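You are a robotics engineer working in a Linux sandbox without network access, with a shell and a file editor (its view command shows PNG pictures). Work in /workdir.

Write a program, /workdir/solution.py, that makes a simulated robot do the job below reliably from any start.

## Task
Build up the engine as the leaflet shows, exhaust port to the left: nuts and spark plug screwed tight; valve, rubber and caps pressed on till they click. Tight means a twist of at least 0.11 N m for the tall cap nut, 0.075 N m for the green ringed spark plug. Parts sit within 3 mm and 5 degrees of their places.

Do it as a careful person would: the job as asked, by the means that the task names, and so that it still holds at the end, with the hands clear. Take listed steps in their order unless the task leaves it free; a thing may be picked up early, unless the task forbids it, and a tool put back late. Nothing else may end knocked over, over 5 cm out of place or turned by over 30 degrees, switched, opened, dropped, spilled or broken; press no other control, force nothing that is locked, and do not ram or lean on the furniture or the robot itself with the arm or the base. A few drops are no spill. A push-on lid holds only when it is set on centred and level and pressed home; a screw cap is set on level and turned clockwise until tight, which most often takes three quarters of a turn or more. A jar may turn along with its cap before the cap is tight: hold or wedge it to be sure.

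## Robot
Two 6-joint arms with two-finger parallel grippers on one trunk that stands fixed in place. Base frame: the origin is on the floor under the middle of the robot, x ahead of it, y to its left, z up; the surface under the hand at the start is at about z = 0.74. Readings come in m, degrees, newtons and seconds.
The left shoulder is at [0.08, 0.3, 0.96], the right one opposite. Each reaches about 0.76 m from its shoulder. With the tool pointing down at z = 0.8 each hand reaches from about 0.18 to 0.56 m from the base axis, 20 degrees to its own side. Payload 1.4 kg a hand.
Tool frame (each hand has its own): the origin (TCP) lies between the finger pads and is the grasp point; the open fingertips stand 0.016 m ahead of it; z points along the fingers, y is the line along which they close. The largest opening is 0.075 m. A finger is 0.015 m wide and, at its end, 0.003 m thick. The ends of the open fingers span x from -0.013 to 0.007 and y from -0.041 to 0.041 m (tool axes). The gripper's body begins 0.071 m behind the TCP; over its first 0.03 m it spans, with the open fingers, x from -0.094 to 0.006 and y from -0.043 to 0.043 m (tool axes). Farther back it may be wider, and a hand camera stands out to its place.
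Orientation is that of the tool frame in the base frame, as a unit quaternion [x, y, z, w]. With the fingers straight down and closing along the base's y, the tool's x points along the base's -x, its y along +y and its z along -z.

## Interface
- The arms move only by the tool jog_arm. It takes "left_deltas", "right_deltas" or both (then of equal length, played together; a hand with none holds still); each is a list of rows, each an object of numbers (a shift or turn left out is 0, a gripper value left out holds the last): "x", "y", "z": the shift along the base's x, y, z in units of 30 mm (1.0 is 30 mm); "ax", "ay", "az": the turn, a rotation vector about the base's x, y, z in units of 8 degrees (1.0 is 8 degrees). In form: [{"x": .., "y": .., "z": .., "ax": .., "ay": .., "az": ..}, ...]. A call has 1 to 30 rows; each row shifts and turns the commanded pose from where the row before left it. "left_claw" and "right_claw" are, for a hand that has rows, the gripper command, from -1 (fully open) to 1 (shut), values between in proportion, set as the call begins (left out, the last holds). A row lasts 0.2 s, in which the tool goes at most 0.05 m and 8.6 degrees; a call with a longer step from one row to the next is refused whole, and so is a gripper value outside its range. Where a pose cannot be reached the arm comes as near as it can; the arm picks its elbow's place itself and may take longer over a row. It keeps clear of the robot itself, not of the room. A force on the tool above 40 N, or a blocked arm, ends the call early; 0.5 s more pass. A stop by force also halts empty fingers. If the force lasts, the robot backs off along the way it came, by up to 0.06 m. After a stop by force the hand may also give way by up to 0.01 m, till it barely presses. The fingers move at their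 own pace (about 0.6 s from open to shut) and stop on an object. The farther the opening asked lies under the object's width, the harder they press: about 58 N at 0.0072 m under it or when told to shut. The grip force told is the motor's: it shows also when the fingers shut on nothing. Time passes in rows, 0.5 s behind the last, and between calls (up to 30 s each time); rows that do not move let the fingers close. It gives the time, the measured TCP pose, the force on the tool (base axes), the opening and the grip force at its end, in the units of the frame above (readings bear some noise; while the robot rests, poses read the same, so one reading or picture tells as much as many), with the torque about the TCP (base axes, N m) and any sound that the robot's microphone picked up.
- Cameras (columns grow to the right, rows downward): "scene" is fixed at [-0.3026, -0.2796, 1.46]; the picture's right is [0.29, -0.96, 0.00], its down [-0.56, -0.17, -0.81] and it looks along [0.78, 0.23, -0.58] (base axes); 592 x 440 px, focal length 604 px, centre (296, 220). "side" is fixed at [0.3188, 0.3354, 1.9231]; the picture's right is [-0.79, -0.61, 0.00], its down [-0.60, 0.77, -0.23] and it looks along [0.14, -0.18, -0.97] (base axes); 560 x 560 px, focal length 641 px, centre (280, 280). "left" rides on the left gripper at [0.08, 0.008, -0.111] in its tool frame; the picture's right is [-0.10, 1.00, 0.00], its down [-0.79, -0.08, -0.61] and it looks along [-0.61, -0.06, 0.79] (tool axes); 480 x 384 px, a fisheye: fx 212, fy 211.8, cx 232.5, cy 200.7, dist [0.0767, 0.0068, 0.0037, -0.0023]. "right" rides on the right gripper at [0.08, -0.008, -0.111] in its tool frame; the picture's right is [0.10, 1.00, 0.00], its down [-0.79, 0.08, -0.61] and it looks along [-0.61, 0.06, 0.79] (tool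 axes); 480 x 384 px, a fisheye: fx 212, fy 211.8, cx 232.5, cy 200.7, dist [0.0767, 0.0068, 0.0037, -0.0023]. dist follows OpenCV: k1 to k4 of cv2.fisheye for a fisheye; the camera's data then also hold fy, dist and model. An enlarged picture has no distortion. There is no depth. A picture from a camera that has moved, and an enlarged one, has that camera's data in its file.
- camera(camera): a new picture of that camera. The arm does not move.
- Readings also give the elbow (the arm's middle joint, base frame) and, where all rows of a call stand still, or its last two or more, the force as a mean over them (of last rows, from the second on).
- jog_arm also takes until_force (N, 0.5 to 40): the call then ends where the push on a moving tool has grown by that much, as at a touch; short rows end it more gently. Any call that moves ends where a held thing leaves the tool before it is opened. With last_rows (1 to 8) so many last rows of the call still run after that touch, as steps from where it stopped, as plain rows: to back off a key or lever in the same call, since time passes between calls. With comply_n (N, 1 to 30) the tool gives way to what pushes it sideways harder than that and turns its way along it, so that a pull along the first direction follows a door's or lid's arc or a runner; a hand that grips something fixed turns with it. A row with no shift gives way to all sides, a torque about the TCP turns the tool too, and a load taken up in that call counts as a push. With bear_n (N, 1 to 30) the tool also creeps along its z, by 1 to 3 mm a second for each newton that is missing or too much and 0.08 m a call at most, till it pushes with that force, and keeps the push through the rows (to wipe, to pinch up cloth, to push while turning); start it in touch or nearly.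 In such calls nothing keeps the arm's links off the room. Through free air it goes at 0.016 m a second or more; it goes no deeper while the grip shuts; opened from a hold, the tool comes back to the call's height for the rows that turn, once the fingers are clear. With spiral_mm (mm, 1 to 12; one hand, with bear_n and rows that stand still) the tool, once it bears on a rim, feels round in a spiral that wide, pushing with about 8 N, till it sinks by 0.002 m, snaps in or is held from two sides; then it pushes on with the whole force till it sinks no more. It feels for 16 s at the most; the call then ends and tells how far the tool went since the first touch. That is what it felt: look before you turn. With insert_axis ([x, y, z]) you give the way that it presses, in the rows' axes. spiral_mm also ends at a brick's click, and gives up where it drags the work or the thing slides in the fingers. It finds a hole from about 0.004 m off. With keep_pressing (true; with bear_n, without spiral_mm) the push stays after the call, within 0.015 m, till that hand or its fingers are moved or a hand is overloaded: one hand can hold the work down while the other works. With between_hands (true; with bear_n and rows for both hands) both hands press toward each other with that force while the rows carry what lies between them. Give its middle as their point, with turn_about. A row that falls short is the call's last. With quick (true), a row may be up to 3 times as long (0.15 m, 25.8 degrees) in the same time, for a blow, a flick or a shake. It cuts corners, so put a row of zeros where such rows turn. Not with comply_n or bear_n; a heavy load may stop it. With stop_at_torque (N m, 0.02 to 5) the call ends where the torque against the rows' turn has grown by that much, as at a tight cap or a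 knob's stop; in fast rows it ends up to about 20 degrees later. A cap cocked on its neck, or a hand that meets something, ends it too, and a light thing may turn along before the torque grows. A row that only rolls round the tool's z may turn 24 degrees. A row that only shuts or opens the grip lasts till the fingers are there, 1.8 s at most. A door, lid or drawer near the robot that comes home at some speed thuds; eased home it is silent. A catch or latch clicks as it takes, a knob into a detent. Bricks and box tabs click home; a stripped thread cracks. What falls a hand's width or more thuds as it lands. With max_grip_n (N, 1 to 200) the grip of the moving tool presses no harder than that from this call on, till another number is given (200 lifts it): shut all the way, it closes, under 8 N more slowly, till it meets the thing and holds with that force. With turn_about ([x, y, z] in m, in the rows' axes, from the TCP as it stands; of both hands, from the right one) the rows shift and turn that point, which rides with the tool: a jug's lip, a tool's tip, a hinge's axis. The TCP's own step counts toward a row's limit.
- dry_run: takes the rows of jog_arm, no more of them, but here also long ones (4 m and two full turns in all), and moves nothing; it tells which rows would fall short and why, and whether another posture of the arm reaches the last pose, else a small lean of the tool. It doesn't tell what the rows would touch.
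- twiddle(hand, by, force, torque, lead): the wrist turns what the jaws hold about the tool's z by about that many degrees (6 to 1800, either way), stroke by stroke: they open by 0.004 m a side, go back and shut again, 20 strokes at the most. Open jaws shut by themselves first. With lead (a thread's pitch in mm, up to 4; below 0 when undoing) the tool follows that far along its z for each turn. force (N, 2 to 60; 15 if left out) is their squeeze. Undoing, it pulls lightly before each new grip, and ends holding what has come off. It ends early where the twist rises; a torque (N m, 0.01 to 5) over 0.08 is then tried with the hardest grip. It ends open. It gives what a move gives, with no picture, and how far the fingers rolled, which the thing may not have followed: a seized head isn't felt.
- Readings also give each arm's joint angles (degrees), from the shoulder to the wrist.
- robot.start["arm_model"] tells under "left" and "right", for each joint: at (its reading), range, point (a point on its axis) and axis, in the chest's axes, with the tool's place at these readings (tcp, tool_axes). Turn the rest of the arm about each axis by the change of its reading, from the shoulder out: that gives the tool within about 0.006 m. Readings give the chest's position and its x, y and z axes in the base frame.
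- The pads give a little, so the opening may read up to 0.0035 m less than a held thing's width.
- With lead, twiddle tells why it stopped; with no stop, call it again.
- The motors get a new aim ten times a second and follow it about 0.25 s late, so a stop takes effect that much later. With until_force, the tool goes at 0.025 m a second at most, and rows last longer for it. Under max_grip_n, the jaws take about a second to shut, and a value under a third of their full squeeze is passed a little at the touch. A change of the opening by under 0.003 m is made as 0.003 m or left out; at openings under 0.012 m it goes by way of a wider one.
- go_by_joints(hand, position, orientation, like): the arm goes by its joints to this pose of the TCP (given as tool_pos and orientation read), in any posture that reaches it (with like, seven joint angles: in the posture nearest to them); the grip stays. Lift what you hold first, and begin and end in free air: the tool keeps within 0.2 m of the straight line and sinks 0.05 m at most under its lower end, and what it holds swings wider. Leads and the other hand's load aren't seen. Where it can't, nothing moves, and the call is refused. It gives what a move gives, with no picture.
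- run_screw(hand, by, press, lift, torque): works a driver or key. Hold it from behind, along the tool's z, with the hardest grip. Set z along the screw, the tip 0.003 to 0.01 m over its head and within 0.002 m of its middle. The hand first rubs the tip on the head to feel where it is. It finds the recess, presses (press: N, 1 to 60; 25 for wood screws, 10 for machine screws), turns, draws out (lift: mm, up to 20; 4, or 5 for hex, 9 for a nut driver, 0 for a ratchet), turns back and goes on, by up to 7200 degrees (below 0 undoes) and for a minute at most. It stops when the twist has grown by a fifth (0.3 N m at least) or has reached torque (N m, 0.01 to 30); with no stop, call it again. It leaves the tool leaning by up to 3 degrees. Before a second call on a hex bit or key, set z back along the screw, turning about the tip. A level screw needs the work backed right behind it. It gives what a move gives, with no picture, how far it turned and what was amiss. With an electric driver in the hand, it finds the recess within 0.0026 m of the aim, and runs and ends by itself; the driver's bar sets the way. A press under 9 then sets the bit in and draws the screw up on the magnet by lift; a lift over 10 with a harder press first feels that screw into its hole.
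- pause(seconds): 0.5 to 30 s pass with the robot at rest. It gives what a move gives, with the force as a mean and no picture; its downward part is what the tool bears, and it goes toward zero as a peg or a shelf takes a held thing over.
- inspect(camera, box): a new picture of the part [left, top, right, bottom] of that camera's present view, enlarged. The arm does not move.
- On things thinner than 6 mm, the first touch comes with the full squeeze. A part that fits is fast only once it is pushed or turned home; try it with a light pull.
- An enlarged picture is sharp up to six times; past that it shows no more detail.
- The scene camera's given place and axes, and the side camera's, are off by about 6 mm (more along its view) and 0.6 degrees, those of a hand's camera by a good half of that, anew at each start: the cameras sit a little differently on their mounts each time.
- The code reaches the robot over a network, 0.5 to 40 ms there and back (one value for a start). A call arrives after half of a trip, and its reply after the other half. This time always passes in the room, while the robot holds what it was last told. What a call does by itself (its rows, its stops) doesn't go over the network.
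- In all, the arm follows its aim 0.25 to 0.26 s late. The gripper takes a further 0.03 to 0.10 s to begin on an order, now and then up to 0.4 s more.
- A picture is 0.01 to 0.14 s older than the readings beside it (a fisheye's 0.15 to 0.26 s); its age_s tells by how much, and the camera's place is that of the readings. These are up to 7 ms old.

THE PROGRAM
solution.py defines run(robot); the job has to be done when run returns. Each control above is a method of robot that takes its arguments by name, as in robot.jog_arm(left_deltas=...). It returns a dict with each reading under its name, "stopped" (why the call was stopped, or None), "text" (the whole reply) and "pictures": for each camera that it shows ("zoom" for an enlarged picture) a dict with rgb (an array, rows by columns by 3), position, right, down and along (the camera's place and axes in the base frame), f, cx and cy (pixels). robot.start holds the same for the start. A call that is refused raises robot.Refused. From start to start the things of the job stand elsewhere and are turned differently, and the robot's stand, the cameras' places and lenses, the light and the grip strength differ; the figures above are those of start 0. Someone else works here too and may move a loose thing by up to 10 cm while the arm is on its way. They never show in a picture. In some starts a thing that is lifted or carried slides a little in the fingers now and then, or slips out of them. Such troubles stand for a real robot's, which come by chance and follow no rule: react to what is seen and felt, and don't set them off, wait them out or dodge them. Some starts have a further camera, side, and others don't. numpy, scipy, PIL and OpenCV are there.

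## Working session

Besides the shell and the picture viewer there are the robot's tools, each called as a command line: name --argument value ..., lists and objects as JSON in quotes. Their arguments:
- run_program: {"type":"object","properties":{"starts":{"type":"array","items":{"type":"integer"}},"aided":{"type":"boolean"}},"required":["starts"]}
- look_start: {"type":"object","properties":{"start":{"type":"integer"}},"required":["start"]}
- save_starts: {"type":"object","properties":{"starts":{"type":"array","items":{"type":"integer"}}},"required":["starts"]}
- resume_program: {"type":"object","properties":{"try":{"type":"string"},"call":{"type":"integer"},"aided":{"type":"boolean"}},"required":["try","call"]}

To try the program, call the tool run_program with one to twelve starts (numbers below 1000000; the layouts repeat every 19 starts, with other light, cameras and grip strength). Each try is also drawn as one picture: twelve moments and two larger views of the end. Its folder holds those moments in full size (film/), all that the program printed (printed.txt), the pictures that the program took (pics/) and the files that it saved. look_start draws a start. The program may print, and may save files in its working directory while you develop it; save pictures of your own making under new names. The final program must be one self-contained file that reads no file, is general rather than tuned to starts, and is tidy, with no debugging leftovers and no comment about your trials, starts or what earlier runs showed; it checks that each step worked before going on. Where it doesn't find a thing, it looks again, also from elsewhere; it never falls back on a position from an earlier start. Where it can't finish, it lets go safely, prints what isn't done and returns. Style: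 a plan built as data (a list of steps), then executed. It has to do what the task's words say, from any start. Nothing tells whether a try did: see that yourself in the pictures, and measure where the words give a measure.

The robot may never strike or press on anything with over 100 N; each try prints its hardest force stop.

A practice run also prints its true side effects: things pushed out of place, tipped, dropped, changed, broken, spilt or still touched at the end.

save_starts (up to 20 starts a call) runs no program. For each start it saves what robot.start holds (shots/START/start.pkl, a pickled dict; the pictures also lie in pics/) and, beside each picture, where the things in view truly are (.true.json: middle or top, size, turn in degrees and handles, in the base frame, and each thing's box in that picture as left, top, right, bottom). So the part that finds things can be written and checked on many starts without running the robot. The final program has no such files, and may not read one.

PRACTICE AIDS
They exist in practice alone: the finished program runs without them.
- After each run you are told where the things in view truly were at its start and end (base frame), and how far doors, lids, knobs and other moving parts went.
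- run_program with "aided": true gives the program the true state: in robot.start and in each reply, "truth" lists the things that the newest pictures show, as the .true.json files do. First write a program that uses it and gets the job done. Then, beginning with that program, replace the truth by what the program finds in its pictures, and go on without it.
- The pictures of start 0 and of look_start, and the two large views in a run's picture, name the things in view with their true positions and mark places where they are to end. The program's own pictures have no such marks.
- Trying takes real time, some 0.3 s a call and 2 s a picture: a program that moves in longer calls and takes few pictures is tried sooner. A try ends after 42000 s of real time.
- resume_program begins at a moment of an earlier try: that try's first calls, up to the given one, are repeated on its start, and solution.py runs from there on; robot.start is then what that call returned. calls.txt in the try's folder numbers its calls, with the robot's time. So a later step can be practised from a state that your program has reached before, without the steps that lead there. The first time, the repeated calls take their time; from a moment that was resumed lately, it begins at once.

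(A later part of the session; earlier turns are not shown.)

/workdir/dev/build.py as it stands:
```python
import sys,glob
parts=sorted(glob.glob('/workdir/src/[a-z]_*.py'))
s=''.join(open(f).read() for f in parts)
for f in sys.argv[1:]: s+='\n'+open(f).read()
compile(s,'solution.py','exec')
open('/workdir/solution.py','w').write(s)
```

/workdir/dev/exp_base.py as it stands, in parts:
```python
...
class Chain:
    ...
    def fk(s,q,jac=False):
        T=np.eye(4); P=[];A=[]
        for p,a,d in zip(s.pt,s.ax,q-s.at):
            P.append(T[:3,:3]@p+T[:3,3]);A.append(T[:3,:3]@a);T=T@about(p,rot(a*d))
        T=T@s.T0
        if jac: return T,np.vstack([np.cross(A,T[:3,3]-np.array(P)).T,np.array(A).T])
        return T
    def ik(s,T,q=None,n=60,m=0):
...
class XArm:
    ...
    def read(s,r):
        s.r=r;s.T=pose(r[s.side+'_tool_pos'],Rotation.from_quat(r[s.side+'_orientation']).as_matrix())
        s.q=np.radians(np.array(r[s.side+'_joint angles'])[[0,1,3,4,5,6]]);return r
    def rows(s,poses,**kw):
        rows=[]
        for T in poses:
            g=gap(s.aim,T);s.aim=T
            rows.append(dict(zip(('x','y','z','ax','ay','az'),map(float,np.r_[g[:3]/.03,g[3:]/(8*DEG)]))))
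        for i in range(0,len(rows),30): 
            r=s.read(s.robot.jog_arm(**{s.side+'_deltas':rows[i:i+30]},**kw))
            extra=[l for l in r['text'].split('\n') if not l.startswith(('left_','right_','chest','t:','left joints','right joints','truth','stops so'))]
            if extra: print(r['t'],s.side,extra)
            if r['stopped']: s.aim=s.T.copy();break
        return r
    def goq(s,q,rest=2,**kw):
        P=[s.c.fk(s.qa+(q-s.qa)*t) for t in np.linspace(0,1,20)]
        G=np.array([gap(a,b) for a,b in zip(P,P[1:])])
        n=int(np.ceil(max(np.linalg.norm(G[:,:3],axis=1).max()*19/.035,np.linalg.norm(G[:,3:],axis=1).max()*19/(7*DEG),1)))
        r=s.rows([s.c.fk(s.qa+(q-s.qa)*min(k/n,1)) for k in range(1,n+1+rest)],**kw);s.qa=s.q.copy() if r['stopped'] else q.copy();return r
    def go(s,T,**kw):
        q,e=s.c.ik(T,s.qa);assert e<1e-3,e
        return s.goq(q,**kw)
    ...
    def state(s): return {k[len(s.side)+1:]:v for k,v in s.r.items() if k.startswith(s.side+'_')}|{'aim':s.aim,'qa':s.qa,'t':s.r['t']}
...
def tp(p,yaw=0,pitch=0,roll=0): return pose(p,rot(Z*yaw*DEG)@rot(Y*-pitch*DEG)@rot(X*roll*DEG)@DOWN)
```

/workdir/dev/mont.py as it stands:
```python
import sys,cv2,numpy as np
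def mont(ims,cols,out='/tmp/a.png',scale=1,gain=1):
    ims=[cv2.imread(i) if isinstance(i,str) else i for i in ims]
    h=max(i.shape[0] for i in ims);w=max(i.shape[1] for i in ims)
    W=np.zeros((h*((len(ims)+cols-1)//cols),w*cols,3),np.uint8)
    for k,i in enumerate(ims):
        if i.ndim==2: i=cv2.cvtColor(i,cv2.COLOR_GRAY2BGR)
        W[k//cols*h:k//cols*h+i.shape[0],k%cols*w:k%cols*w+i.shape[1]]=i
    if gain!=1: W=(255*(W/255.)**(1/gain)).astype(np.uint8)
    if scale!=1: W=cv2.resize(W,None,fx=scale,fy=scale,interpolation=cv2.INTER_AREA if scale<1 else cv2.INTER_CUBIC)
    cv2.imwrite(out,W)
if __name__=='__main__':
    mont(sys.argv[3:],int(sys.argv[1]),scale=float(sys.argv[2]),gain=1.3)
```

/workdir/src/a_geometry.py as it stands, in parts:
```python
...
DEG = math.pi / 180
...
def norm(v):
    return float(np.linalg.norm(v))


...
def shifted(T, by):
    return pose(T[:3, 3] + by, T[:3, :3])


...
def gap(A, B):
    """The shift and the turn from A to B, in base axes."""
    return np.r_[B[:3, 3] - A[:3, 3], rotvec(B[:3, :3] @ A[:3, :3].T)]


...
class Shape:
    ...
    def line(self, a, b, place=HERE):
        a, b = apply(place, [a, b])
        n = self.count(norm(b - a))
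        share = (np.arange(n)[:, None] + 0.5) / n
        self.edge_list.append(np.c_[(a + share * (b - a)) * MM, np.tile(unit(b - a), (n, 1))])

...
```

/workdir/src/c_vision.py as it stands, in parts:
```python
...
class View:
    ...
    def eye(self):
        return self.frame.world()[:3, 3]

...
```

View /tmp/a.png

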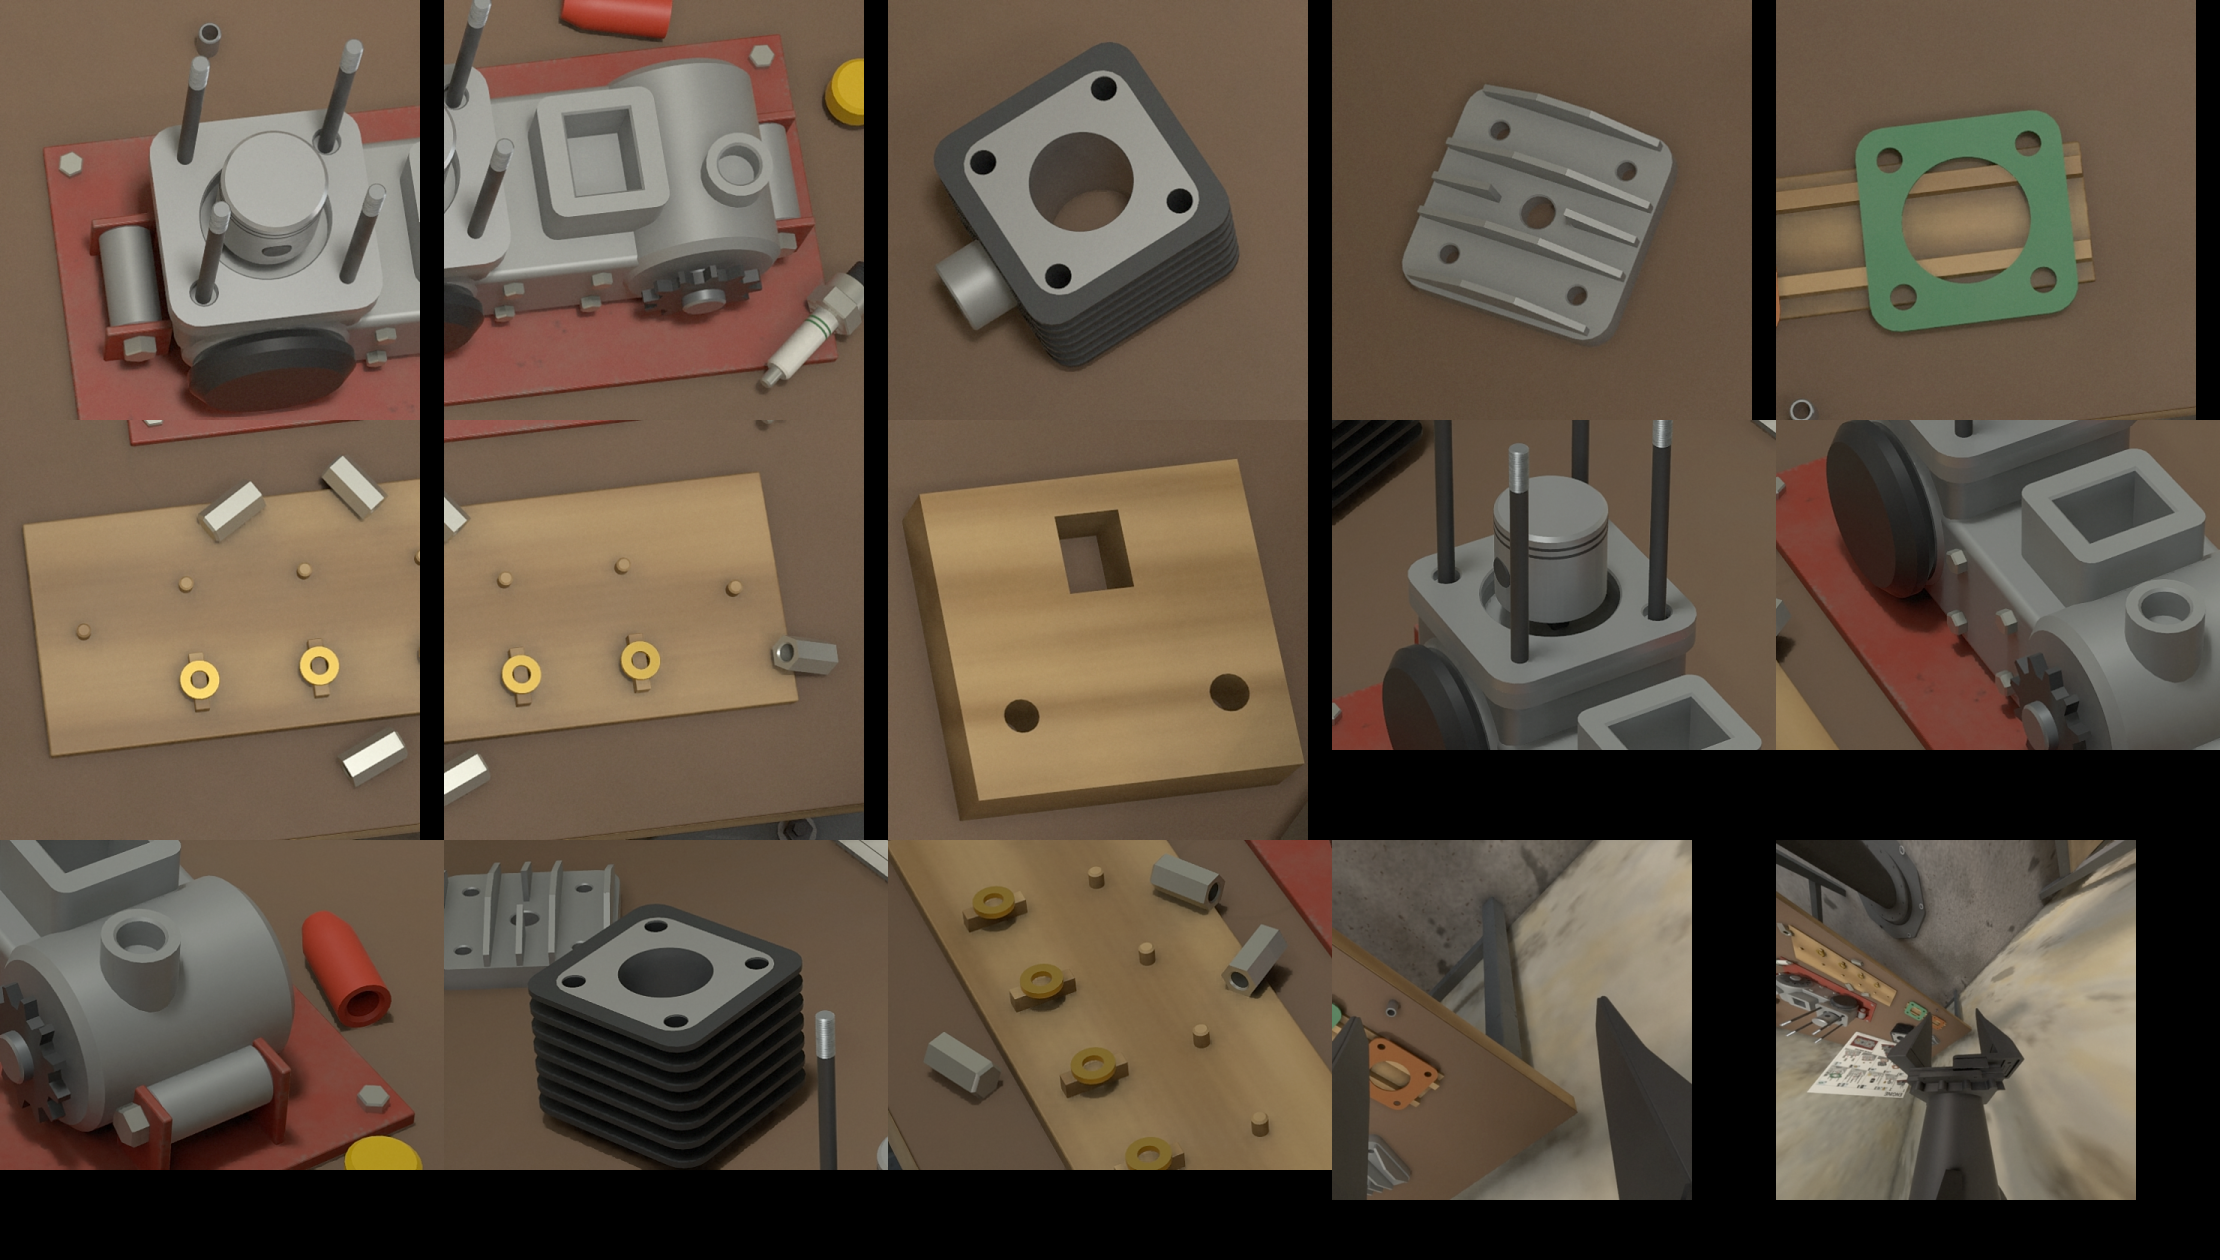

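```bash
cd /workdir/dev; python3 mont.py 3 1 ../runs/002_start0/pics/00{1,2,3,4,5,6}_zoom.png
```

```text
(no output)
```

View /tmp/a.png

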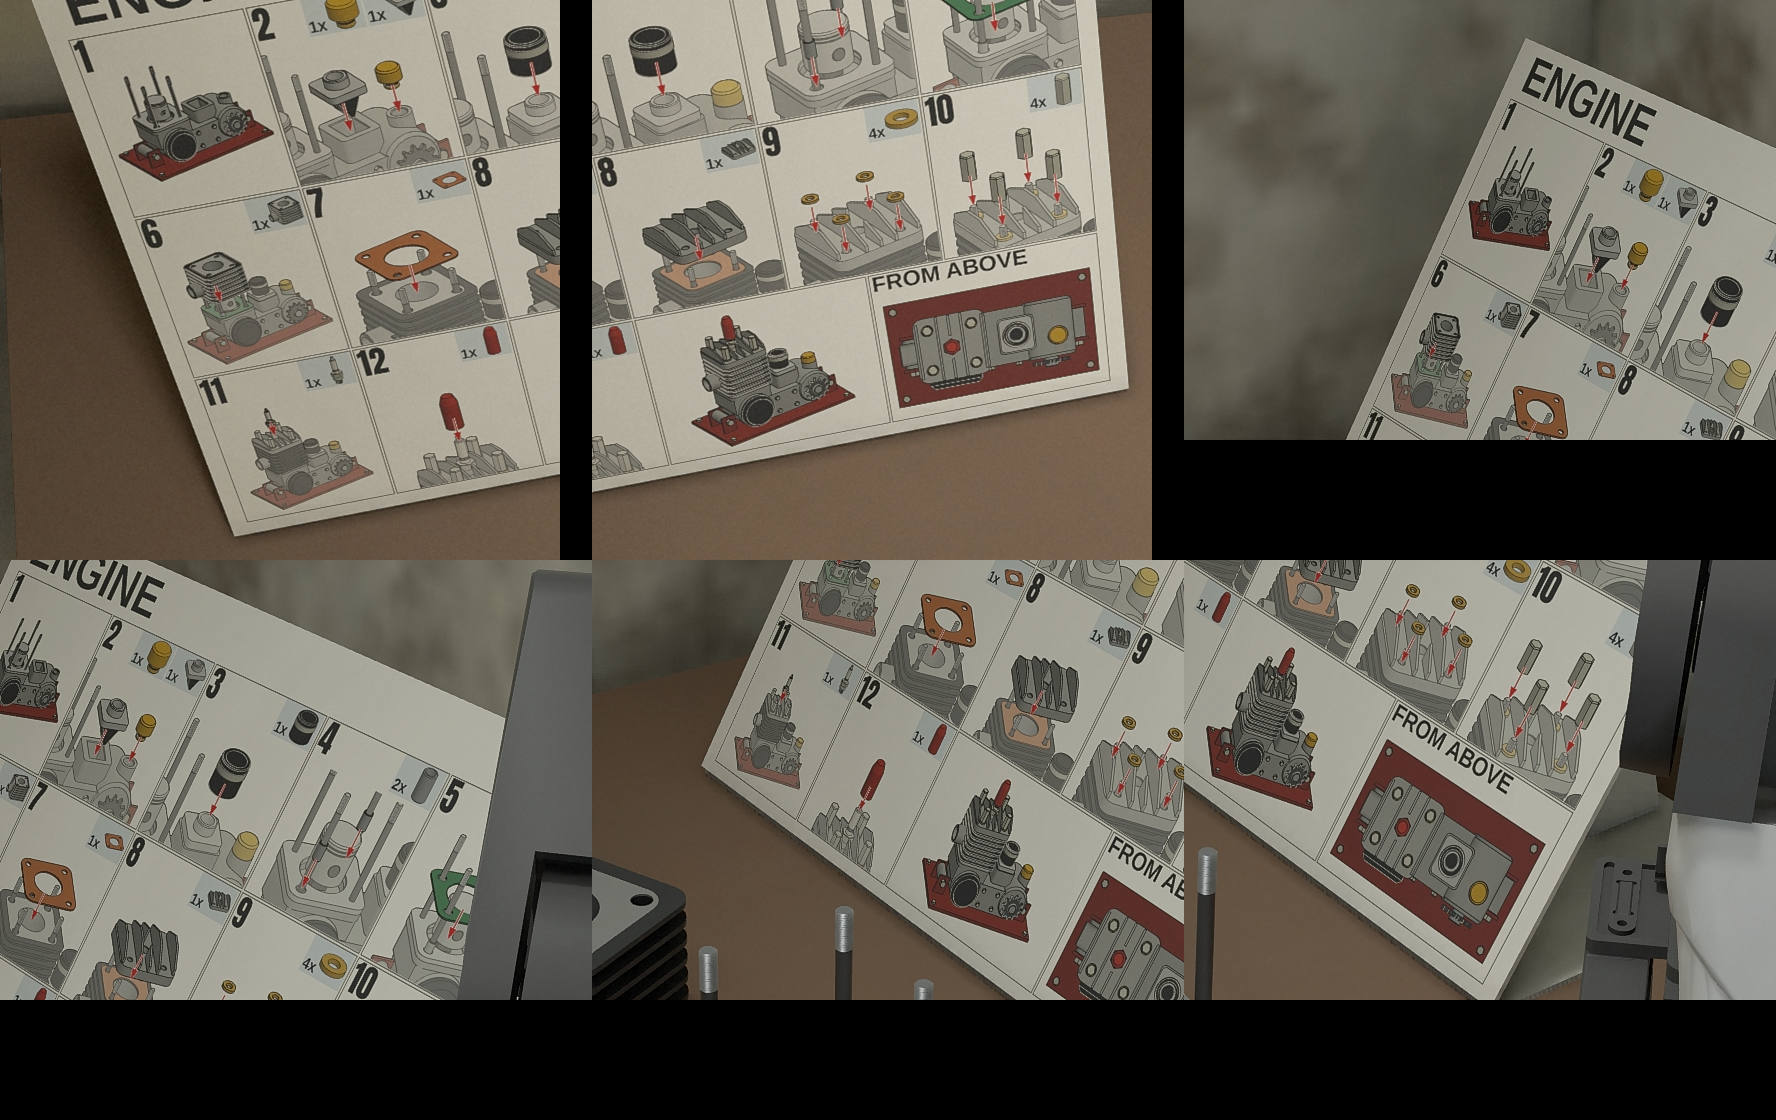

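```bash
cd /workdir/dev; cp /tmp/engp2.pkl . ; cat > exp3.py <<'EOF'
def qfuse(a):
    F,J=a.c.fk(a.q,True);W=1/np.r_[[1e-4]*3,[6e-4]*3]
    return a.q+np.linalg.lstsq(np.vstack([J*W[:,None],np.eye(6)/5e-4]),np.r_[gap(F,a.T)*W,np.zeros(6)],rcond=None)[0]
def run(robot):
    rng=np.random.default_rng(1)
    a=XArm(robot,'right');log=[]
    DB=np.radians([.4,1.1,1.2,1.3,1.1,.8])
    def play(qs,tag,goal):
        a.rows([a.c.fk(q) for q in qs]);a.qa=qs[-1].copy();q=qfuse(a)
        log.append((tag,goal.copy(),np.array(qs),q,a.state()));return q
    a.go(shifted(a.T,[0,0,.12]))
    T=tp([.48,-.1,1.0],25,40);a.go(T);q0=a.qa.copy()
    def newgoal():
        g=a.c.ik(shifted(T,rng.uniform(-.015,.015,3)),q0)[0];a.goq(g+rng.uniform(-3,3,6)*DEG,rest=0);return g
    for rep in range(5):
        for name,amp0,amp1,n,hold in (('d1',2,.5,24,1),('d2',2,.5,24,2),('d3',3,1,12,1),('d4',1.6,.7,24,3),('d5',3,.8,26,1)):
            g=newgoal();m=n//hold
            qs=[g+DB*A*(-1)**k for k,A in enumerate(np.linspace(amp0,amp1,m)) for _ in range(hold)]+[g,g]
            play(qs,name,g)
        g=newgoal();c=g.copy();q=play([c,c],'it0',g)
        for k in range(7):
            c=c+.7*(g-q);q=play([c,c],'it%d'%(k+1),g)
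    # pulses
    g=newgoal();q=play([g,g],'p0',g)
    for k in range(70):
        amp=rng.uniform(.6,2.4,6)*rng.choice([-1,1],6);n=1+k%2
        q=play([q+DB*amp]*n+[q,q],'pulse%d'%n,q)
    # slow ramps
    for sgn in (1,-1):
        c=a.qa.copy()
        for k in range(22):
            c=c+sgn*DB*.15;play([c],'ramp',c)
    for k in range(5):
        a.read(robot.pause(seconds=3));log.append(('pause',c,np.array([c]),qfuse(a),a.state()))
    pickle.dump((robot.start,log),open('data.pkl','wb'))
EOF
python3 build.py exp_base.py exp3.py
```

```text
(no output)
```

run_program --starts '[9,1]'

```text
start 9: the program crashed; ended at 5 s after 4 calls; force stops 0; side effects: none; picture: runs/010_start9/film.png
truly, at the start (base frame, m): base gasket middle [0.32, 0.125, 0.755], turned -105.0 degrees; copper head gasket middle [0.351, 0.241, 0.755], turned -105.0 degrees; finned barrel middle [0.511, 0.103, 0.777], turned 93.0 degrees; cylinder head middle [0.511, 0.3, 0.756], turned -16.0 degrees; hollow dowel middle [0.662, 0.052, 0.748], turned -68.0 degrees; hollow dowel middle [0.408, -0.37, 0.748], turned -119.0 degrees; thick washer middle [0.308, -0.025, 0.756], turned -90.0 degrees; thick washer middle [0.308, -0.075, 0.756], turned -90.0 degrees; thick washer middle [0.308, -0.125, 0.756], turned -90.0 degrees; thick washer middle [0.308, -0.175, 0.756], turned -90.0 degrees; tall cap nut middle [0.392, -0.057, 0.752], turned 65.0 degrees; tall cap nut middle [0.405, -0.104, 0.747], turned -170.0 degrees; tall cap nut middle [0.35, -0.125, 0.761], turned -90.0 degrees; tall cap nut middle [0.293, -0.274, 0.747], turned -171.0 degrees; green ringed spark plug middle [0.586, -0.253, 0.75], turned -114.0 degrees; plug cap middle [0.474, -0.322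, 0.75], turned -133.0 degrees
truly, at the end (base frame, m): base gasket middle [0.32, 0.125, 0.755], turned -105.0 degrees; copper head gasket middle [0.351, 0.241, 0.755], turned -105.0 degrees; finned barrel middle [0.511, 0.103, 0.777], turned 93.0 degrees; cylinder head middle [0.511, 0.3, 0.756], turned -16.0 degrees; hollow dowel middle [0.662, 0.052, 0.748], turned -68.0 degrees; hollow dowel middle [0.408, -0.37, 0.748], turned -119.0 degrees; thick washer middle [0.308, -0.025, 0.756], turned -90.0 degrees; thick washer middle [0.308, -0.075, 0.756], turned -90.0 degrees; thick washer middle [0.308, -0.125, 0.756], turned -90.0 degrees; thick washer middle [0.308, -0.175, 0.756], turned -90.0 degrees; tall cap nut middle [0.392, -0.057, 0.752], turned 65.0 degrees; tall cap nut middle [0.405, -0.104, 0.747], turned -170.0 degrees; tall cap nut middle [0.35, -0.125, 0.761], turned -90.0 degrees; tall cap nut middle [0.293, -0.274, 0.747], turned -171.0 degrees; green ringed spark plug middle [0.586, -0.253, 0.75], turned -114.0 degrees; plug cap middle [0.474, -0.322, 0.75], turned -133.0 degrees
Traceback (most recent call last):
  File "solution.py", line 618, in run
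    play(qs,name,g)
    ~~~~^^^^^^^^^^^
  File "solution.py", line 608, in play
    a.rows([a.c.fk(q) for q in qs]);a.qa=qs[-1].copy();q=qfuse(a)
    ~~~~~~^^^^^^^^^^^^^^^^^^^^^^^^^
  File "solution.py", line 574, in rows
    r=s.read(s.robot.jog_arm(**{s.side+'_deltas':rows[i:i+30]},**kw))
             ~~~~~~~~~~~~~~~^^^^^^^^^^^^^^^^^^^^^^^^^^^^^^^^^^^^^^^^
Refused: row 1 steps farther than a row can; nothing moved

start 1: the program crashed; ended at 5 s after 4 calls; force stops 0; side effects: none; picture: runs/010_start1/film.png
truly, at the start (base frame, m): base gasket middle [0.28, 0.121, 0.755], turned -85.0 degrees; copper head gasket middle [0.269, 0.241, 0.755], turned -85.0 degrees; finned barrel middle [0.415, 0.088, 0.777], turned -66.0 degrees; cylinder head middle [0.431, 0.293, 0.756], turned -84.0 degrees; hollow dowel middle [0.527, -0.141, 0.748], turned -106.0 degrees; hollow dowel middle [0.515, -0.236, 0.748], turned 165.0 degrees; thick washer middle [0.2, -0.032, 0.756], turned -92.0 degrees; thick washer middle [0.199, -0.082, 0.756], turned -92.0 degrees; thick washer middle [0.197, -0.132, 0.756], turned -92.0 degrees; thick washer middle [0.196, -0.182, 0.756], turned -92.0 degrees; tall cap nut middle [0.31, 0.04, 0.747], turned -117.0 degrees; tall cap nut middle [0.268, -0.111, 0.754], turned 87.0 degrees; tall cap nut middle [0.33, -0.179, 0.753], turned 160.0 degrees; tall cap nut middle [0.238, -0.184, 0.761], turned -92.0 degrees; green ringed spark plug middle [0.359, -0.291, 0.751], turned -48.0 degrees; plug cap middle [0.526, -0.278, 0.75], turned -17.0 degrees
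truly, at the end (base frame, m): base gasket middle [0.28, 0.121, 0.755], turned -85.0 degrees; copper head gasket middle [0.269, 0.241, 0.755], turned -85.0 degrees; finned barrel middle [0.415, 0.088, 0.777], turned -66.0 degrees; cylinder head middle [0.431, 0.293, 0.756], turned -84.0 degrees; hollow dowel middle [0.527, -0.141, 0.748], turned -106.0 degrees; hollow dowel middle [0.515, -0.236, 0.748], turned 165.0 degrees; thick washer middle [0.2, -0.032, 0.756], turned -92.0 degrees; thick washer middle [0.199, -0.082, 0.756], turned -92.0 degrees; thick washer middle [0.197, -0.132, 0.756], turned -92.0 degrees; thick washer middle [0.196, -0.182, 0.756], turned -92.0 degrees; tall cap nut middle [0.31, 0.04, 0.747], turned -117.0 degrees; tall cap nut middle [0.268, -0.111, 0.754], turned 87.0 degrees; tall cap nut middle [0.33, -0.179, 0.753], turned 160.0 degrees; tall cap nut middle [0.238, -0.184, 0.761], turned -92.0 degrees; green ringed spark plug middle [0.359, -0.291, 0.751], turned -48.0 degrees; plug cap middle [0.526, -0.278, 0.75], turned -17.0 degrees
Traceback (most recent call last):
  File "solution.py", line 618, in run
    play(qs,name,g)
    ~~~~^^^^^^^^^^^
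  File "solution.py", line 608, in play
    a.rows([a.c.fk(q) for q in qs]);a.qa=qs[-1].copy();q=qfuse(a)
    ~~~~~~^^^^^^^^^^^^^^^^^^^^^^^^^
  File "solution.py", line 574, in rows
    r=s.read(s.robot.jog_arm(**{s.side+'_deltas':rows[i:i+30]},**kw))
             ~~~~~~~~~~~~~~~^^^^^^^^^^^^^^^^^^^^^^^^^^^^^^^^^^^^^^^^
Refused: row 1 steps farther than a row can; nothing moved
```

```bash
cd /workdir/dev; python3 - <<'EOF'
s=open('exp_base.py').read()
s=s.replace("""            rows.append(dict(zip(('x','y','z','ax','ay','az'),map(float,np.r_[g[:3]/.03,g[3:]/(8*DEG)]))))""",
"""            n=int(max(norm(g[:3])/.049,norm(g[3:])/(8.5*DEG)))+1
            rows+=[dict(zip(('x','y','z','ax','ay','az'),map(float,np.r_[g[:3]/.03,g[3:]/(8*DEG)]/n)))]*n""")
open('exp_base.py','w').write(s)
s=open('exp3.py').read()
s=s.replace("(('d1',2,.5,24,1),('d2',2,.5,24,2),('d3',3,1,12,1),('d4',1.6,.7,24,3),('d5',3,.8,26,1))","(('d1',2,.5,22,1),('d2',2,.5,24,2),('d3',1.5,1,12,1),('d4',1.6,.7,24,3),('d5',1.3,.6,26,1))").replace("g+DB*A*(-1)**k","g+DB*A*(-1)**k*[1,1,1,-1,1,1]")
open('exp3.py','w').write(s)
EOF
python3 build.py exp_base.py exp3.py
```

```text
(no output)
```

run_program --starts '[9]'

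```text
start 9: the program ran to its end; ended at 346 s after 218 calls; force stops 0; side effects: none; picture: runs/011_start9/film.png
truly, at the start (base frame, m): base gasket middle [0.32, 0.125, 0.755], turned -105.0 degrees; copper head gasket middle [0.351, 0.241, 0.755], turned -105.0 degrees; finned barrel middle [0.511, 0.103, 0.777], turned 93.0 degrees; cylinder head middle [0.511, 0.3, 0.756], turned -16.0 degrees; hollow dowel middle [0.662, 0.052, 0.748], turned -68.0 degrees; hollow dowel middle [0.408, -0.37, 0.748], turned -119.0 degrees; thick washer middle [0.308, -0.025, 0.756], turned -90.0 degrees; thick washer middle [0.308, -0.075, 0.756], turned -90.0 degrees; thick washer middle [0.308, -0.125, 0.756], turned -90.0 degrees; thick washer middle [0.308, -0.175, 0.756], turned -90.0 degrees; tall cap nut middle [0.392, -0.057, 0.752], turned 65.0 degrees; tall cap nut middle [0.405, -0.104, 0.747], turned -170.0 degrees; tall cap nut middle [0.35, -0.125, 0.761], turned -90.0 degrees; tall cap nut middle [0.293, -0.274, 0.747], turned -171.0 degrees; green ringed spark plug middle [0.586, -0.253, 0.75], turned -114.0 degrees; plug cap middle [0.474, -0.322, 0.75], turned -133.0 degrees
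truly, at the end (base frame, m): base gasket middle [0.32, 0.125, 0.755], turned -105.0 degrees; copper head gasket middle [0.351, 0.241, 0.755], turned -105.0 degrees; finned barrel middle [0.511, 0.103, 0.777], turned 93.0 degrees; cylinder head middle [0.511, 0.3, 0.756], turned -16.0 degrees; hollow dowel middle [0.662, 0.052, 0.748], turned -68.0 degrees; hollow dowel middle [0.408, -0.37, 0.748], turned -119.0 degrees; thick washer middle [0.308, -0.025, 0.756], turned -90.0 degrees; thick washer middle [0.308, -0.075, 0.756], turned -90.0 degrees; thick washer middle [0.308, -0.125, 0.756], turned -90.0 degrees; thick washer middle [0.308, -0.175, 0.756], turned -90.0 degrees; tall cap nut middle [0.392, -0.057, 0.752], turned 65.0 degrees; tall cap nut middle [0.405, -0.104, 0.747], turned -170.0 degrees; tall cap nut middle [0.35, -0.125, 0.761], turned -90.0 degrees; tall cap nut middle [0.293, -0.274, 0.747], turned -171.0 degrees; green ringed spark plug middle [0.586, -0.253, 0.75], turned -114.0 degrees; plug cap middle [0.474, -0.322, 0.75], turned -133.0 degrees
```

```bash
cd /workdir/dev; cat > an3.py <<'EOF'
from lib import *
exec(open('exp_base.py').read())
start,log=pickle.load(open(sys.argv[1]+'/data.pkl','rb'))
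c=Chain(start,'right')
for name in ('d1','d2','d3','d4','d5','it0','it2','it4','it7'):
    R=np.array([np.r_[(q-g)/DEG,gap(c.fk(g),c.fk(q))[:3]*1e3] for t,g,qs,q,st in log if t==name])
    print(name,'mean',R.mean(0),'sd',R.std(0))
print('ramp')
prev=None
for t,g,qs,q,st in log:
    if t in('ramp','pause'):
        if prev is not None: print(t[0],(qs[-1]-q)/DEG,(q-prev)/DEG)
        prev=q
EOF
python3 an3.py ../runs/011_start9; cat ../runs/011_start9/printed.txt | head
```

```text
d1 mean [-0.05 -0.12  0.4   0.07 -0.11 -0.1  -1.61 -0.98 -1.85] sd [0.09 0.38 0.15 0.11 0.13 0.1  0.61 0.84 3.58]
d2 mean [-0.06  0.07  0.57 -0.09 -0.01 -0.09 -1.42 -1.24 -4.09] sd [0.06 0.21 0.29 0.23 0.08 0.03 0.95 0.61 1.58]
d3 mean [-0.1   0.18  0.38  0.28 -0.01  0.06 -1.83 -1.6  -4.43] sd [0.1  0.68 0.47 0.27 0.38 0.36 1.86 1.99 5.91]
d4 mean [-0.1   0.21  0.19  0.08 -0.   -0.06 -0.38 -1.12 -3.01] sd [0.1  0.21 0.22 0.2  0.11 0.09 0.71 0.82 1.28]
d5 mean [-0.15  0.18  0.31  0.15 -0.2  -0.05 -1.24 -1.32 -3.62] sd [0.12 0.81 0.48 0.52 0.49 0.29 2.22 1.71 7.69]
it0 mean [-0.12  0.11  0.7   0.53 -0.17  0.07 -3.99 -2.42 -6.3 ] sd [ 0.23  1.02  0.93  0.96  0.61  0.66  3.07  2.45 12.03]
it2 mean [-0.02  0.14 -0.07  0.09 -0.07 -0.06  0.06  0.04 -0.82] sd [0.09 0.33 0.29 0.14 0.18 0.08 1.4  0.89 3.19]
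it4 mean [ 0.01 -0.01 -0.17  0.1  -0.07 -0.09  0.18  0.34  0.98] sd [0.08 0.17 0.27 0.16 0.15 0.08 1.09 0.52 2.54]
it7 mean [ 0.03  0.01 -0.18 -0.01  0.17  0.02  0.77  0.08  1.14] sd [0.05 0.17 0.19 0.24 0.28 0.17 0.67 0.97 1.61]
ramp
r [-0.02  0.16  0.36 -1.26  0.24  0.17] [ 0.01  0.01  0.   -0.    0.04 -0.  ]
r [-0.03  0.33  0.54 -1.07  0.39  0.27] [ 0.07 -0.    0.    0.    0.01  0.03]
r [ 0.    0.49  0.71 -0.87  0.49  0.32] [0.03 0.   0.01 0.   0.07 0.07]
r [ 0.17  0.63  0.86 -0.68  0.73  0.42] [-0.11  0.02  0.02 -0.   -0.07  0.01]
r [ 0.07  0.79  1.04 -0.5   0.82  0.54] [0.16 0.01 0.01 0.02 0.07 0.  ]
r [ 0.17  0.97  1.11 -0.3   0.95  0.67] [-0.04 -0.02  0.1  -0.    0.03 -0.01]
r [ 0.17  1.1   1.24 -0.11  1.11  0.81] [ 0.06  0.04  0.05  0.01  0.01 -0.03]
r [0.24 1.22 1.29 0.06 1.22 0.84] [-0.01  0.04  0.14  0.02  0.06  0.1 ]
r [0.26 1.18 1.27 0.26 1.15 0.73] [ 0.05  0.21  0.19 -0.01  0.23  0.22]
r [0.32 1.35 1.13 0.47 1.16 0.85] [-0.01 -0.    0.32 -0.01  0.16  0.  ]
r [0.34 1.53 0.73 0.69 1.07 0.65] [ 0.05 -0.01  0.58 -0.03  0.26  0.32]
r [0.4  1.46 0.9  0.85 1.09 0.78] [-0.01  0.23  0.02  0.04  0.15 -0.01]
r [0.36 1.36 1.07 0.75 1.03 0.87] [0.1  0.27 0.01 0.3  0.23 0.04]
r [0.37 1.23 0.97 0.72 0.99 0.91] [0.05 0.29 0.28 0.22 0.2  0.08]
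r [0.39 1.4  0.94 0.83 1.05 1.01] [0.04 0.   0.21 0.09 0.11 0.02]
r [0.42 1.53 0.71 0.96 1.02 0.75] [0.03 0.03 0.4  0.07 0.2  0.38]
r [0.49 1.52 0.85 0.85 1.18 0.88] [-0.01  0.17  0.04  0.3   0.01 -0.01]
r [0.43 1.35 0.86 0.71 1.14 0.89] [0.12 0.34 0.17 0.34 0.2  0.11]
r [0.52 1.41 1.05 0.72 1.2  1.02] [-0.03  0.11 -0.01  0.18  0.1  -0.01]
r [0.51 1.39 0.9  0.69 1.18 1.12] [0.07 0.18 0.33 0.23 0.19 0.02]
r [0.56 1.55 0.76 0.85 1.24 1.13] [0.   0.   0.33 0.03 0.11 0.11]
r [0.49 1.18 0.57 0.47 1.06 1.  ] [0.02 0.2  0.   0.18 0.02 0.  ]
r [0.21 1.04 0.39 0.25 0.71 0.68] [ 0.22 -0.03  0.01  0.03  0.18  0.2 ]
r [0.2  0.88 0.21 0.05 0.56 0.58] [-0.05  0.   -0.   -0.   -0.01 -0.02]
r [ 0.15  0.72  0.04 -0.14  0.39  0.47] [-0.01 -0.01 -0.01  0.    0.   -0.01]
r [ 0.12  0.56 -0.14 -0.33  0.33  0.35] [-0.02 -0.   -0.   -0.01 -0.1  -0.01]
r [ 0.15  0.43 -0.36 -0.46  0.16  0.33] [-0.1  -0.04  0.04 -0.06 -0.   -0.1 ]
r [ 0.07  0.24 -0.48 -0.69 -0.01  0.14] [ 0.03  0.02 -0.06  0.03  0.    0.07]
r [ 0.12  0.08 -0.65 -0.88 -0.11  0.01] [-0.11 -0.   -0.01  0.   -0.06  0.01]
r [ 0.06 -0.03 -0.83 -1.07 -0.23  0.  ] [ 0.   -0.05  0.01 -0.01 -0.05 -0.11]
r [-0.06 -0.21 -0.97 -1.21 -0.45 -0.14] [ 0.06  0.01 -0.05 -0.05  0.06  0.02]
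r [ 0.03 -0.34 -1.12 -1.31 -0.56 -0.25] [-0.15 -0.03 -0.03 -0.09 -0.05 -0.01]
r [-0.02 -0.55 -0.76 -1.54 -0.72 -0.36] [-0.02  0.04 -0.54  0.03 -0.01 -0.  ]
r [-0.13 -0.71 -0.91 -1.52 -0.89 -0.51] [ 0.05 -0.01 -0.03 -0.21 -0.    0.03]
r [-0.15 -0.84 -1.08 -1.41 -0.87 -0.5 ] [-0.04 -0.03 -0.01 -0.31 -0.18 -0.13]
r [-0.17 -0.95 -1.11 -1.42 -0.91 -0.56] [-0.04 -0.06 -0.16 -0.18 -0.13 -0.07]
r [-0.22 -1.12 -1.26 -1.53 -0.73 -0.41] [-0.01  0.01 -0.03 -0.09 -0.35 -0.27]
r [-0.27 -1.25 -1.25 -1.51 -0.85 -0.58] [-0.   -0.03 -0.18 -0.21 -0.04  0.05]
r [-0.33 -1.39 -1.3  -1.3  -1.05 -0.69] [-0.   -0.02 -0.13 -0.41  0.04 -0.  ]
r [-0.38 -1.57 -1.27 -1.4  -1.17 -0.54] [-0.01  0.01 -0.21 -0.09 -0.04 -0.28]
r [-0.4  -1.7  -0.98 -1.58 -0.93 -0.55] [-0.05 -0.03 -0.47 -0.02 -0.4  -0.11]
r [-0.42 -1.71 -1.08 -1.59 -1.08 -0.71] [-0.03 -0.15 -0.08 -0.18 -0.02  0.04]
r [-0.41 -1.62 -1.15 -1.45 -1.   -0.47] [-0.07 -0.26 -0.11 -0.34 -0.25 -0.35]
p [-0.42 -1.37 -1.1  -1.35 -1.   -0.3 ] [ 0.   -0.24 -0.05 -0.1   0.01 -0.17]
p [-0.37 -1.35 -1.01 -1.37 -0.98 -0.29] [-0.04 -0.03 -0.09  0.01 -0.03 -0.02]
p [-0.33 -1.26 -0.96 -1.3  -0.97 -0.32] [-0.05 -0.09 -0.06 -0.07 -0.01  0.03]
p [-0.29 -1.26 -0.87 -1.29 -0.92 -0.3 ] [-0.03  0.01 -0.08 -0.   -0.05 -0.02]
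p [-0.3  -1.19 -0.84 -1.3  -0.92 -0.31] [ 0.01 -0.07 -0.03  0.   -0.    0.  ]
```

```bash
cd /workdir/dev; cat > an3b.py <<'EOF'
from lib import *
exec(open('exp_base.py').read())
start,log=pickle.load(open(sys.argv[1]+'/data.pkl','rb'))
c=Chain(start,'right')
W=np.full((2*300,6*300,3),255,np.uint8)
for t,g,qs,q,st in log:
    if t.startswith('pulse'):
        n=int(t[-1])-1
        for j in range(6):
            x=(qs[0]-g)[j]/DEG;y=(q-g)[j]/DEG
            cv2.circle(W,(int(j*300+150+x*45),int(n*300+150-y*70)),2,(200,0,0),-1)
for n in range(2):
  for j in range(6):
    for k in range(-3,4):
        cv2.line(W,(j*300+150+k*45,n*300),(j*300+150+k*45,n*300+300),(200,200,200))
    for k in range(-4,5):
        cv2.line(W,(j*300,n*300+150+k*35),(j*300+300,n*300+150+k*35),(200,200,200) if k else (0,0,0))
    cv2.line(W,(j*300,0),(j*300,600),0)
cv2.imwrite('/tmp/a.png',W)
for t,g,qs,q,st in log[:70]:
    if t.startswith('it'): print(t,(qs[-1]-q)/DEG,(q-g)/DEG,gap(c.fk(g),c.fk(q))[:3]*1e3)
    if t=='it7' and input_ if (input_:=0) else 0: break
EOF
python3 an3b.py ../runs/011_start9 | head -24
```

```text
it0 [ 0.21 -0.4  -1.4  -0.18  0.55 -0.86] [-0.21  0.4   1.4   0.18 -0.55  0.86] [ -5.27  -1.86 -12.49]
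it1 [ 0.32 -0.65 -1.49 -0.33  0.82 -0.59] [-0.18  0.37  0.51  0.21 -0.44 -0.01] [-2.05 -1.2  -6.61]
it2 [ 0.36 -0.91 -1.35 -0.42  0.82 -0.6 ] [-0.09  0.37  0.01  0.15 -0.13  0.  ] [-0.12 -0.49 -3.26]
it3 [ 0.4  -1.14 -1.35 -0.54  0.92 -0.56] [-0.07  0.35 -0.    0.16 -0.14 -0.03] [-0.22 -0.28 -3.03]
it4 [ 0.28 -1.35 -1.23 -0.68  0.7  -0.56] [ 0.1   0.31 -0.11  0.2   0.18 -0.01] [-0.19  0.24 -2.06]
it5 [ 0.2  -1.54 -1.05 -0.82  0.57 -0.49] [ 0.11  0.29 -0.22  0.2   0.18 -0.07] [ 0.12  0.41 -1.26]
it6 [ 0.15 -1.69 -0.89 -0.92  0.46 -0.49] [ 0.08  0.23 -0.23  0.15  0.16 -0.02] [ 0.3   0.37 -0.68]
it7 [ 0.07 -1.9  -0.71 -0.98  0.35 -0.48] [ 0.11  0.28 -0.25  0.11  0.16 -0.02] [ 0.5   0.67 -0.73]
it0 [-0.27  0.79 -1.44  1.08  0.54  0.75] [ 0.27 -0.79  1.44 -1.08 -0.54 -0.75] [-3.12  2.05 -0.88]
it1 [-0.44  1.27 -1.81  1.45  0.78  0.77] [ 0.26 -0.72  0.8  -0.69 -0.4  -0.25] [-2.16  2.39  1.93]
it2 [-0.48  1.45 -1.62  1.31  0.91  0.73] [ 0.11 -0.39  0.05 -0.07 -0.24 -0.04] [-0.87  1.36  2.9 ]
it3 [-0.35  1.59 -1.57  1.24  1.08  0.79] [-0.09 -0.26 -0.03  0.06 -0.24 -0.07] [-0.19 -0.2   2.17]
it4 [-0.26  1.54 -1.3   0.92  1.27  0.83] [-0.12 -0.02 -0.28  0.33 -0.27 -0.06] [-0.05 -0.34  1.31]
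it5 [-0.17  1.54 -1.1   0.7   1.46  0.88] [-0.13 -0.02 -0.29  0.32 -0.27 -0.06] [ 0.02 -0.35  1.31]
it6 [-0.07  1.55 -0.89  0.48  1.64  0.93] [-0.14 -0.01 -0.29  0.32 -0.27 -0.07] [ 0.09 -0.43  1.31]
it7 [-0.06  1.54 -0.65  0.23  0.91  0.59] [-0.05  0.01 -0.33  0.34  0.65  0.32] [ 0.83 -1.85  1.34]
it0 [ 0.35 -0.79 -0.24 -0.51 -0.31 -0.82] [-0.35  0.79  0.24  0.51  0.31  0.82] [-0.78 -3.74 -8.82]
it1 [ 0.59 -1.29 -0.4  -0.86 -0.45 -0.63] [-0.35  0.73  0.24  0.5   0.24  0.05] [-0.64 -4.06 -8.3 ]
it2 [ 0.47 -1.54 -0.54 -1.03 -0.62 -0.64] [0.02 0.47 0.21 0.32 0.24 0.03] [-1.24 -1.11 -5.73]
it3 [ 0.44 -1.84 -0.67 -1.24 -0.76 -0.41] [ 0.04  0.44  0.19  0.3   0.21 -0.22] [-1.16 -1.04 -5.35]
it4 [ 0.4  -1.53 -0.79 -1.07 -0.54 -0.28] [ 0.05 -0.18  0.17 -0.07 -0.16 -0.19] [-0.75  0.46  0.43]
it5 [ 0.39 -1.41 -0.9  -1.02 -0.41 -0.14] [ 0.03 -0.17  0.17 -0.08 -0.18 -0.2 ] [-0.64  0.35  0.43]
it6 [ 0.34 -1.28 -1.01 -0.92 -0.31  0.  ] [ 0.05 -0.19  0.15 -0.11 -0.15 -0.21] [-0.55  0.56  0.7 ]
it7 [ 0.34 -1.16 -1.05 -0.88 -0.18  0.15] [ 0.02 -0.17  0.09 -0.08 -0.17 -0.21] [-0.36  0.4   0.92]
```

View /tmp/a.png

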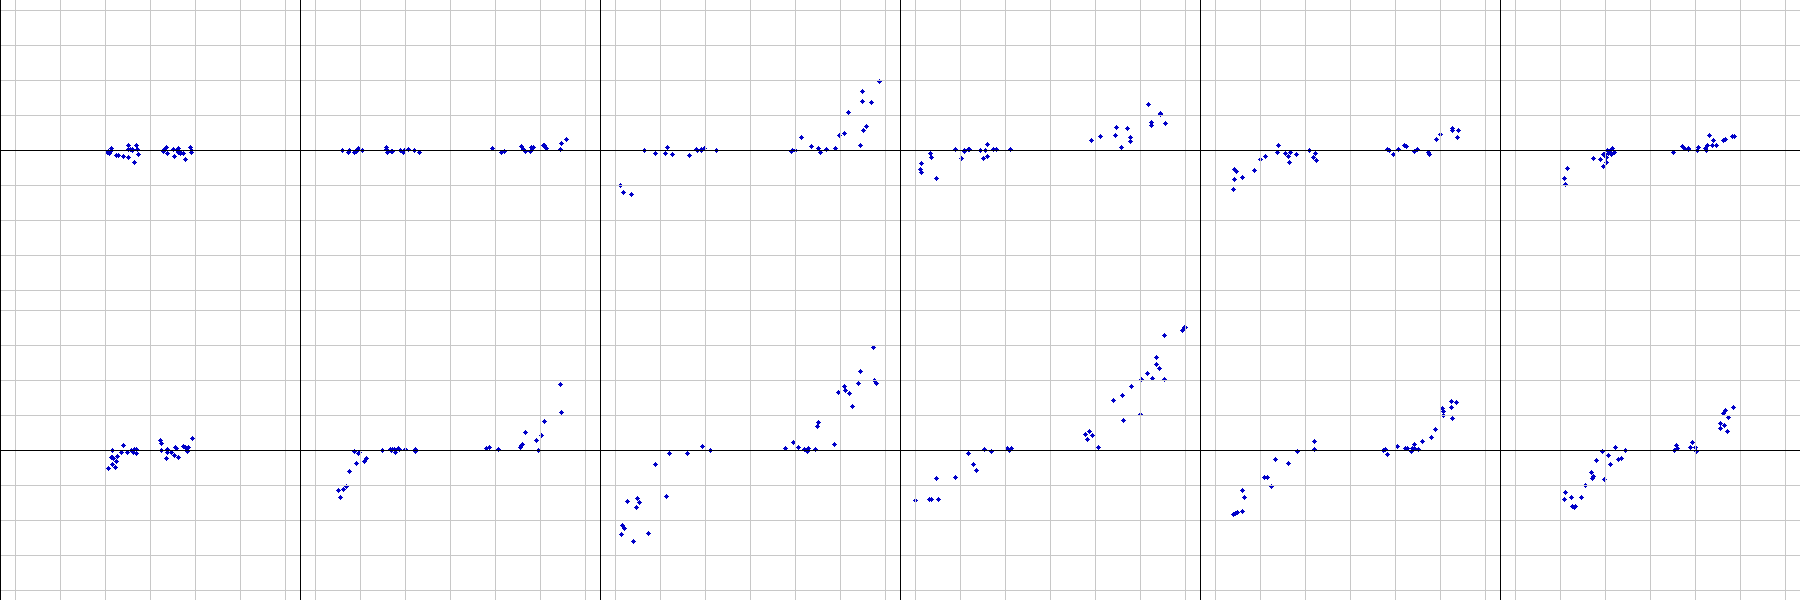

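```bash
cd /workdir/dev; cat > an3c.py <<'EOF'
from lib import *
exec(open('exp_base.py').read())
start,log=pickle.load(open(sys.argv[1]+'/data.pkl','rb'))
c=Chain(start,'right')
A=[];B=[]
for t,g,qs,q,st in log:
    J=c.fk(q,True)[1];A.append(qs[-1]-q);B.append(J.T@np.r_[st['ft_force'],st['ft_torque']])
A=np.array(A);B=np.array(B)
for j in range(6):
    p=np.polyfit(A[:,j],B[:,j],1);print(j,p,np.std(B[:,j]-np.polyval(p,A[:,j])))
print(q/DEG);print(J)
print(start['arm_model']['right'])
print(st)
EOF
python3 an3c.py ../runs/011_start9
```

```text
0 [-43.43   0.04] 0.22243495074747674
1 [-27.1    0.22] 0.6555146583295148
2 [-66.28   0.03] 0.6936236222358503
3 [6.39 0.15] 0.6948787260530054
4 [-0.67  0.01] 0.10746012886992007
5 [-5.84  0.01] 0.04052272379874415
[23.86 14.62 96.21 52.52 87.54 -5.08]
[[-0.15 -0.02 -0.25 -0.22  0.07 -0.02]
 [ 0.33 -0.01 -0.11 -0.1  -0.15  0.04]
 [ 0.   -0.34 -0.28 -0.03 -0.    0.  ]
 [ 0.   -0.4  -0.4  -0.4  -0.88  0.24]
 [ 0.    0.91  0.91  0.91 -0.39  0.16]
 [ 1.    0.   -0.   -0.   -0.29 -0.96]]
{'at': [-0.4, 26.46, 0.0, 93.94, 58.93, 91.1, -0.73], 'range': [[-148.0, 173.0], [-88.0, 118.0], [0.0, 0.0], [2.0, 175.0], [-88.0, 88.0], [2.0, 178.0], [-118.0, 118.0]], 'point': [[0.06, -0.3, -0.0409], [0.08, -0.3001, 0.0], [0.08, -0.3001, 0.0], [0.1976, -0.3009, 0.2363], [0.4393, -0.3026, 0.1641], [0.4797, -0.3029, 0.0906], [0.4406, -0.3033, 0.0548]], 'axis': [[0.0, 0.0, 1.0], [0.0069, 1.0, 0.0], [0.0, 0.0, 0.0], [0.0069, 1.0, 0.0], [0.0069, 1.0, 0.0], [-0.9999, 0.0069, -0.0117], [0.0116, -0.0193, -0.9997]], 'slides': [False, False, False, False, False, False, False], 'tcp': [0.3981, -0.3061, -0.0767], 'tool_axes': [[-0.9999, -0.0059, -0.0114], [-0.0057, 0.9998, -0.0194], [0.0116, -0.0193, -0.9997]]}
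{'tool_pos': [0.3914, -0.1496, 0.9417], 'orientation': [-0.25, 0.957, 0.044, 0.139], 'ft_force': [0.7, 2.2, -2.0], 'mean force': [0.94, 1.12, -2.14], 'ft_torque': [-0.09, 0.07, -0.06], 'opening': 0.075, 'grasp_force': 0.0, 'joint angles': [23.9, 14.6, 0.0, 96.2, 52.5, 87.5, -5.1], 'elbow': [0.1391, -0.2649, 1.2151], 'aim': array([[-0.82, -0.5 ,  0.29,  0.4 ],
       [-0.46,  0.87,  0.19, -0.15],
       [-0.35,  0.02, -0.94,  0.95],
       [ 0.  ,  0.  ,  0.  ,  1.  ]]), 'qa': array([ 0.41,  0.23,  1.66,  0.89,  1.51, -0.09]), 't': 345.8}
```

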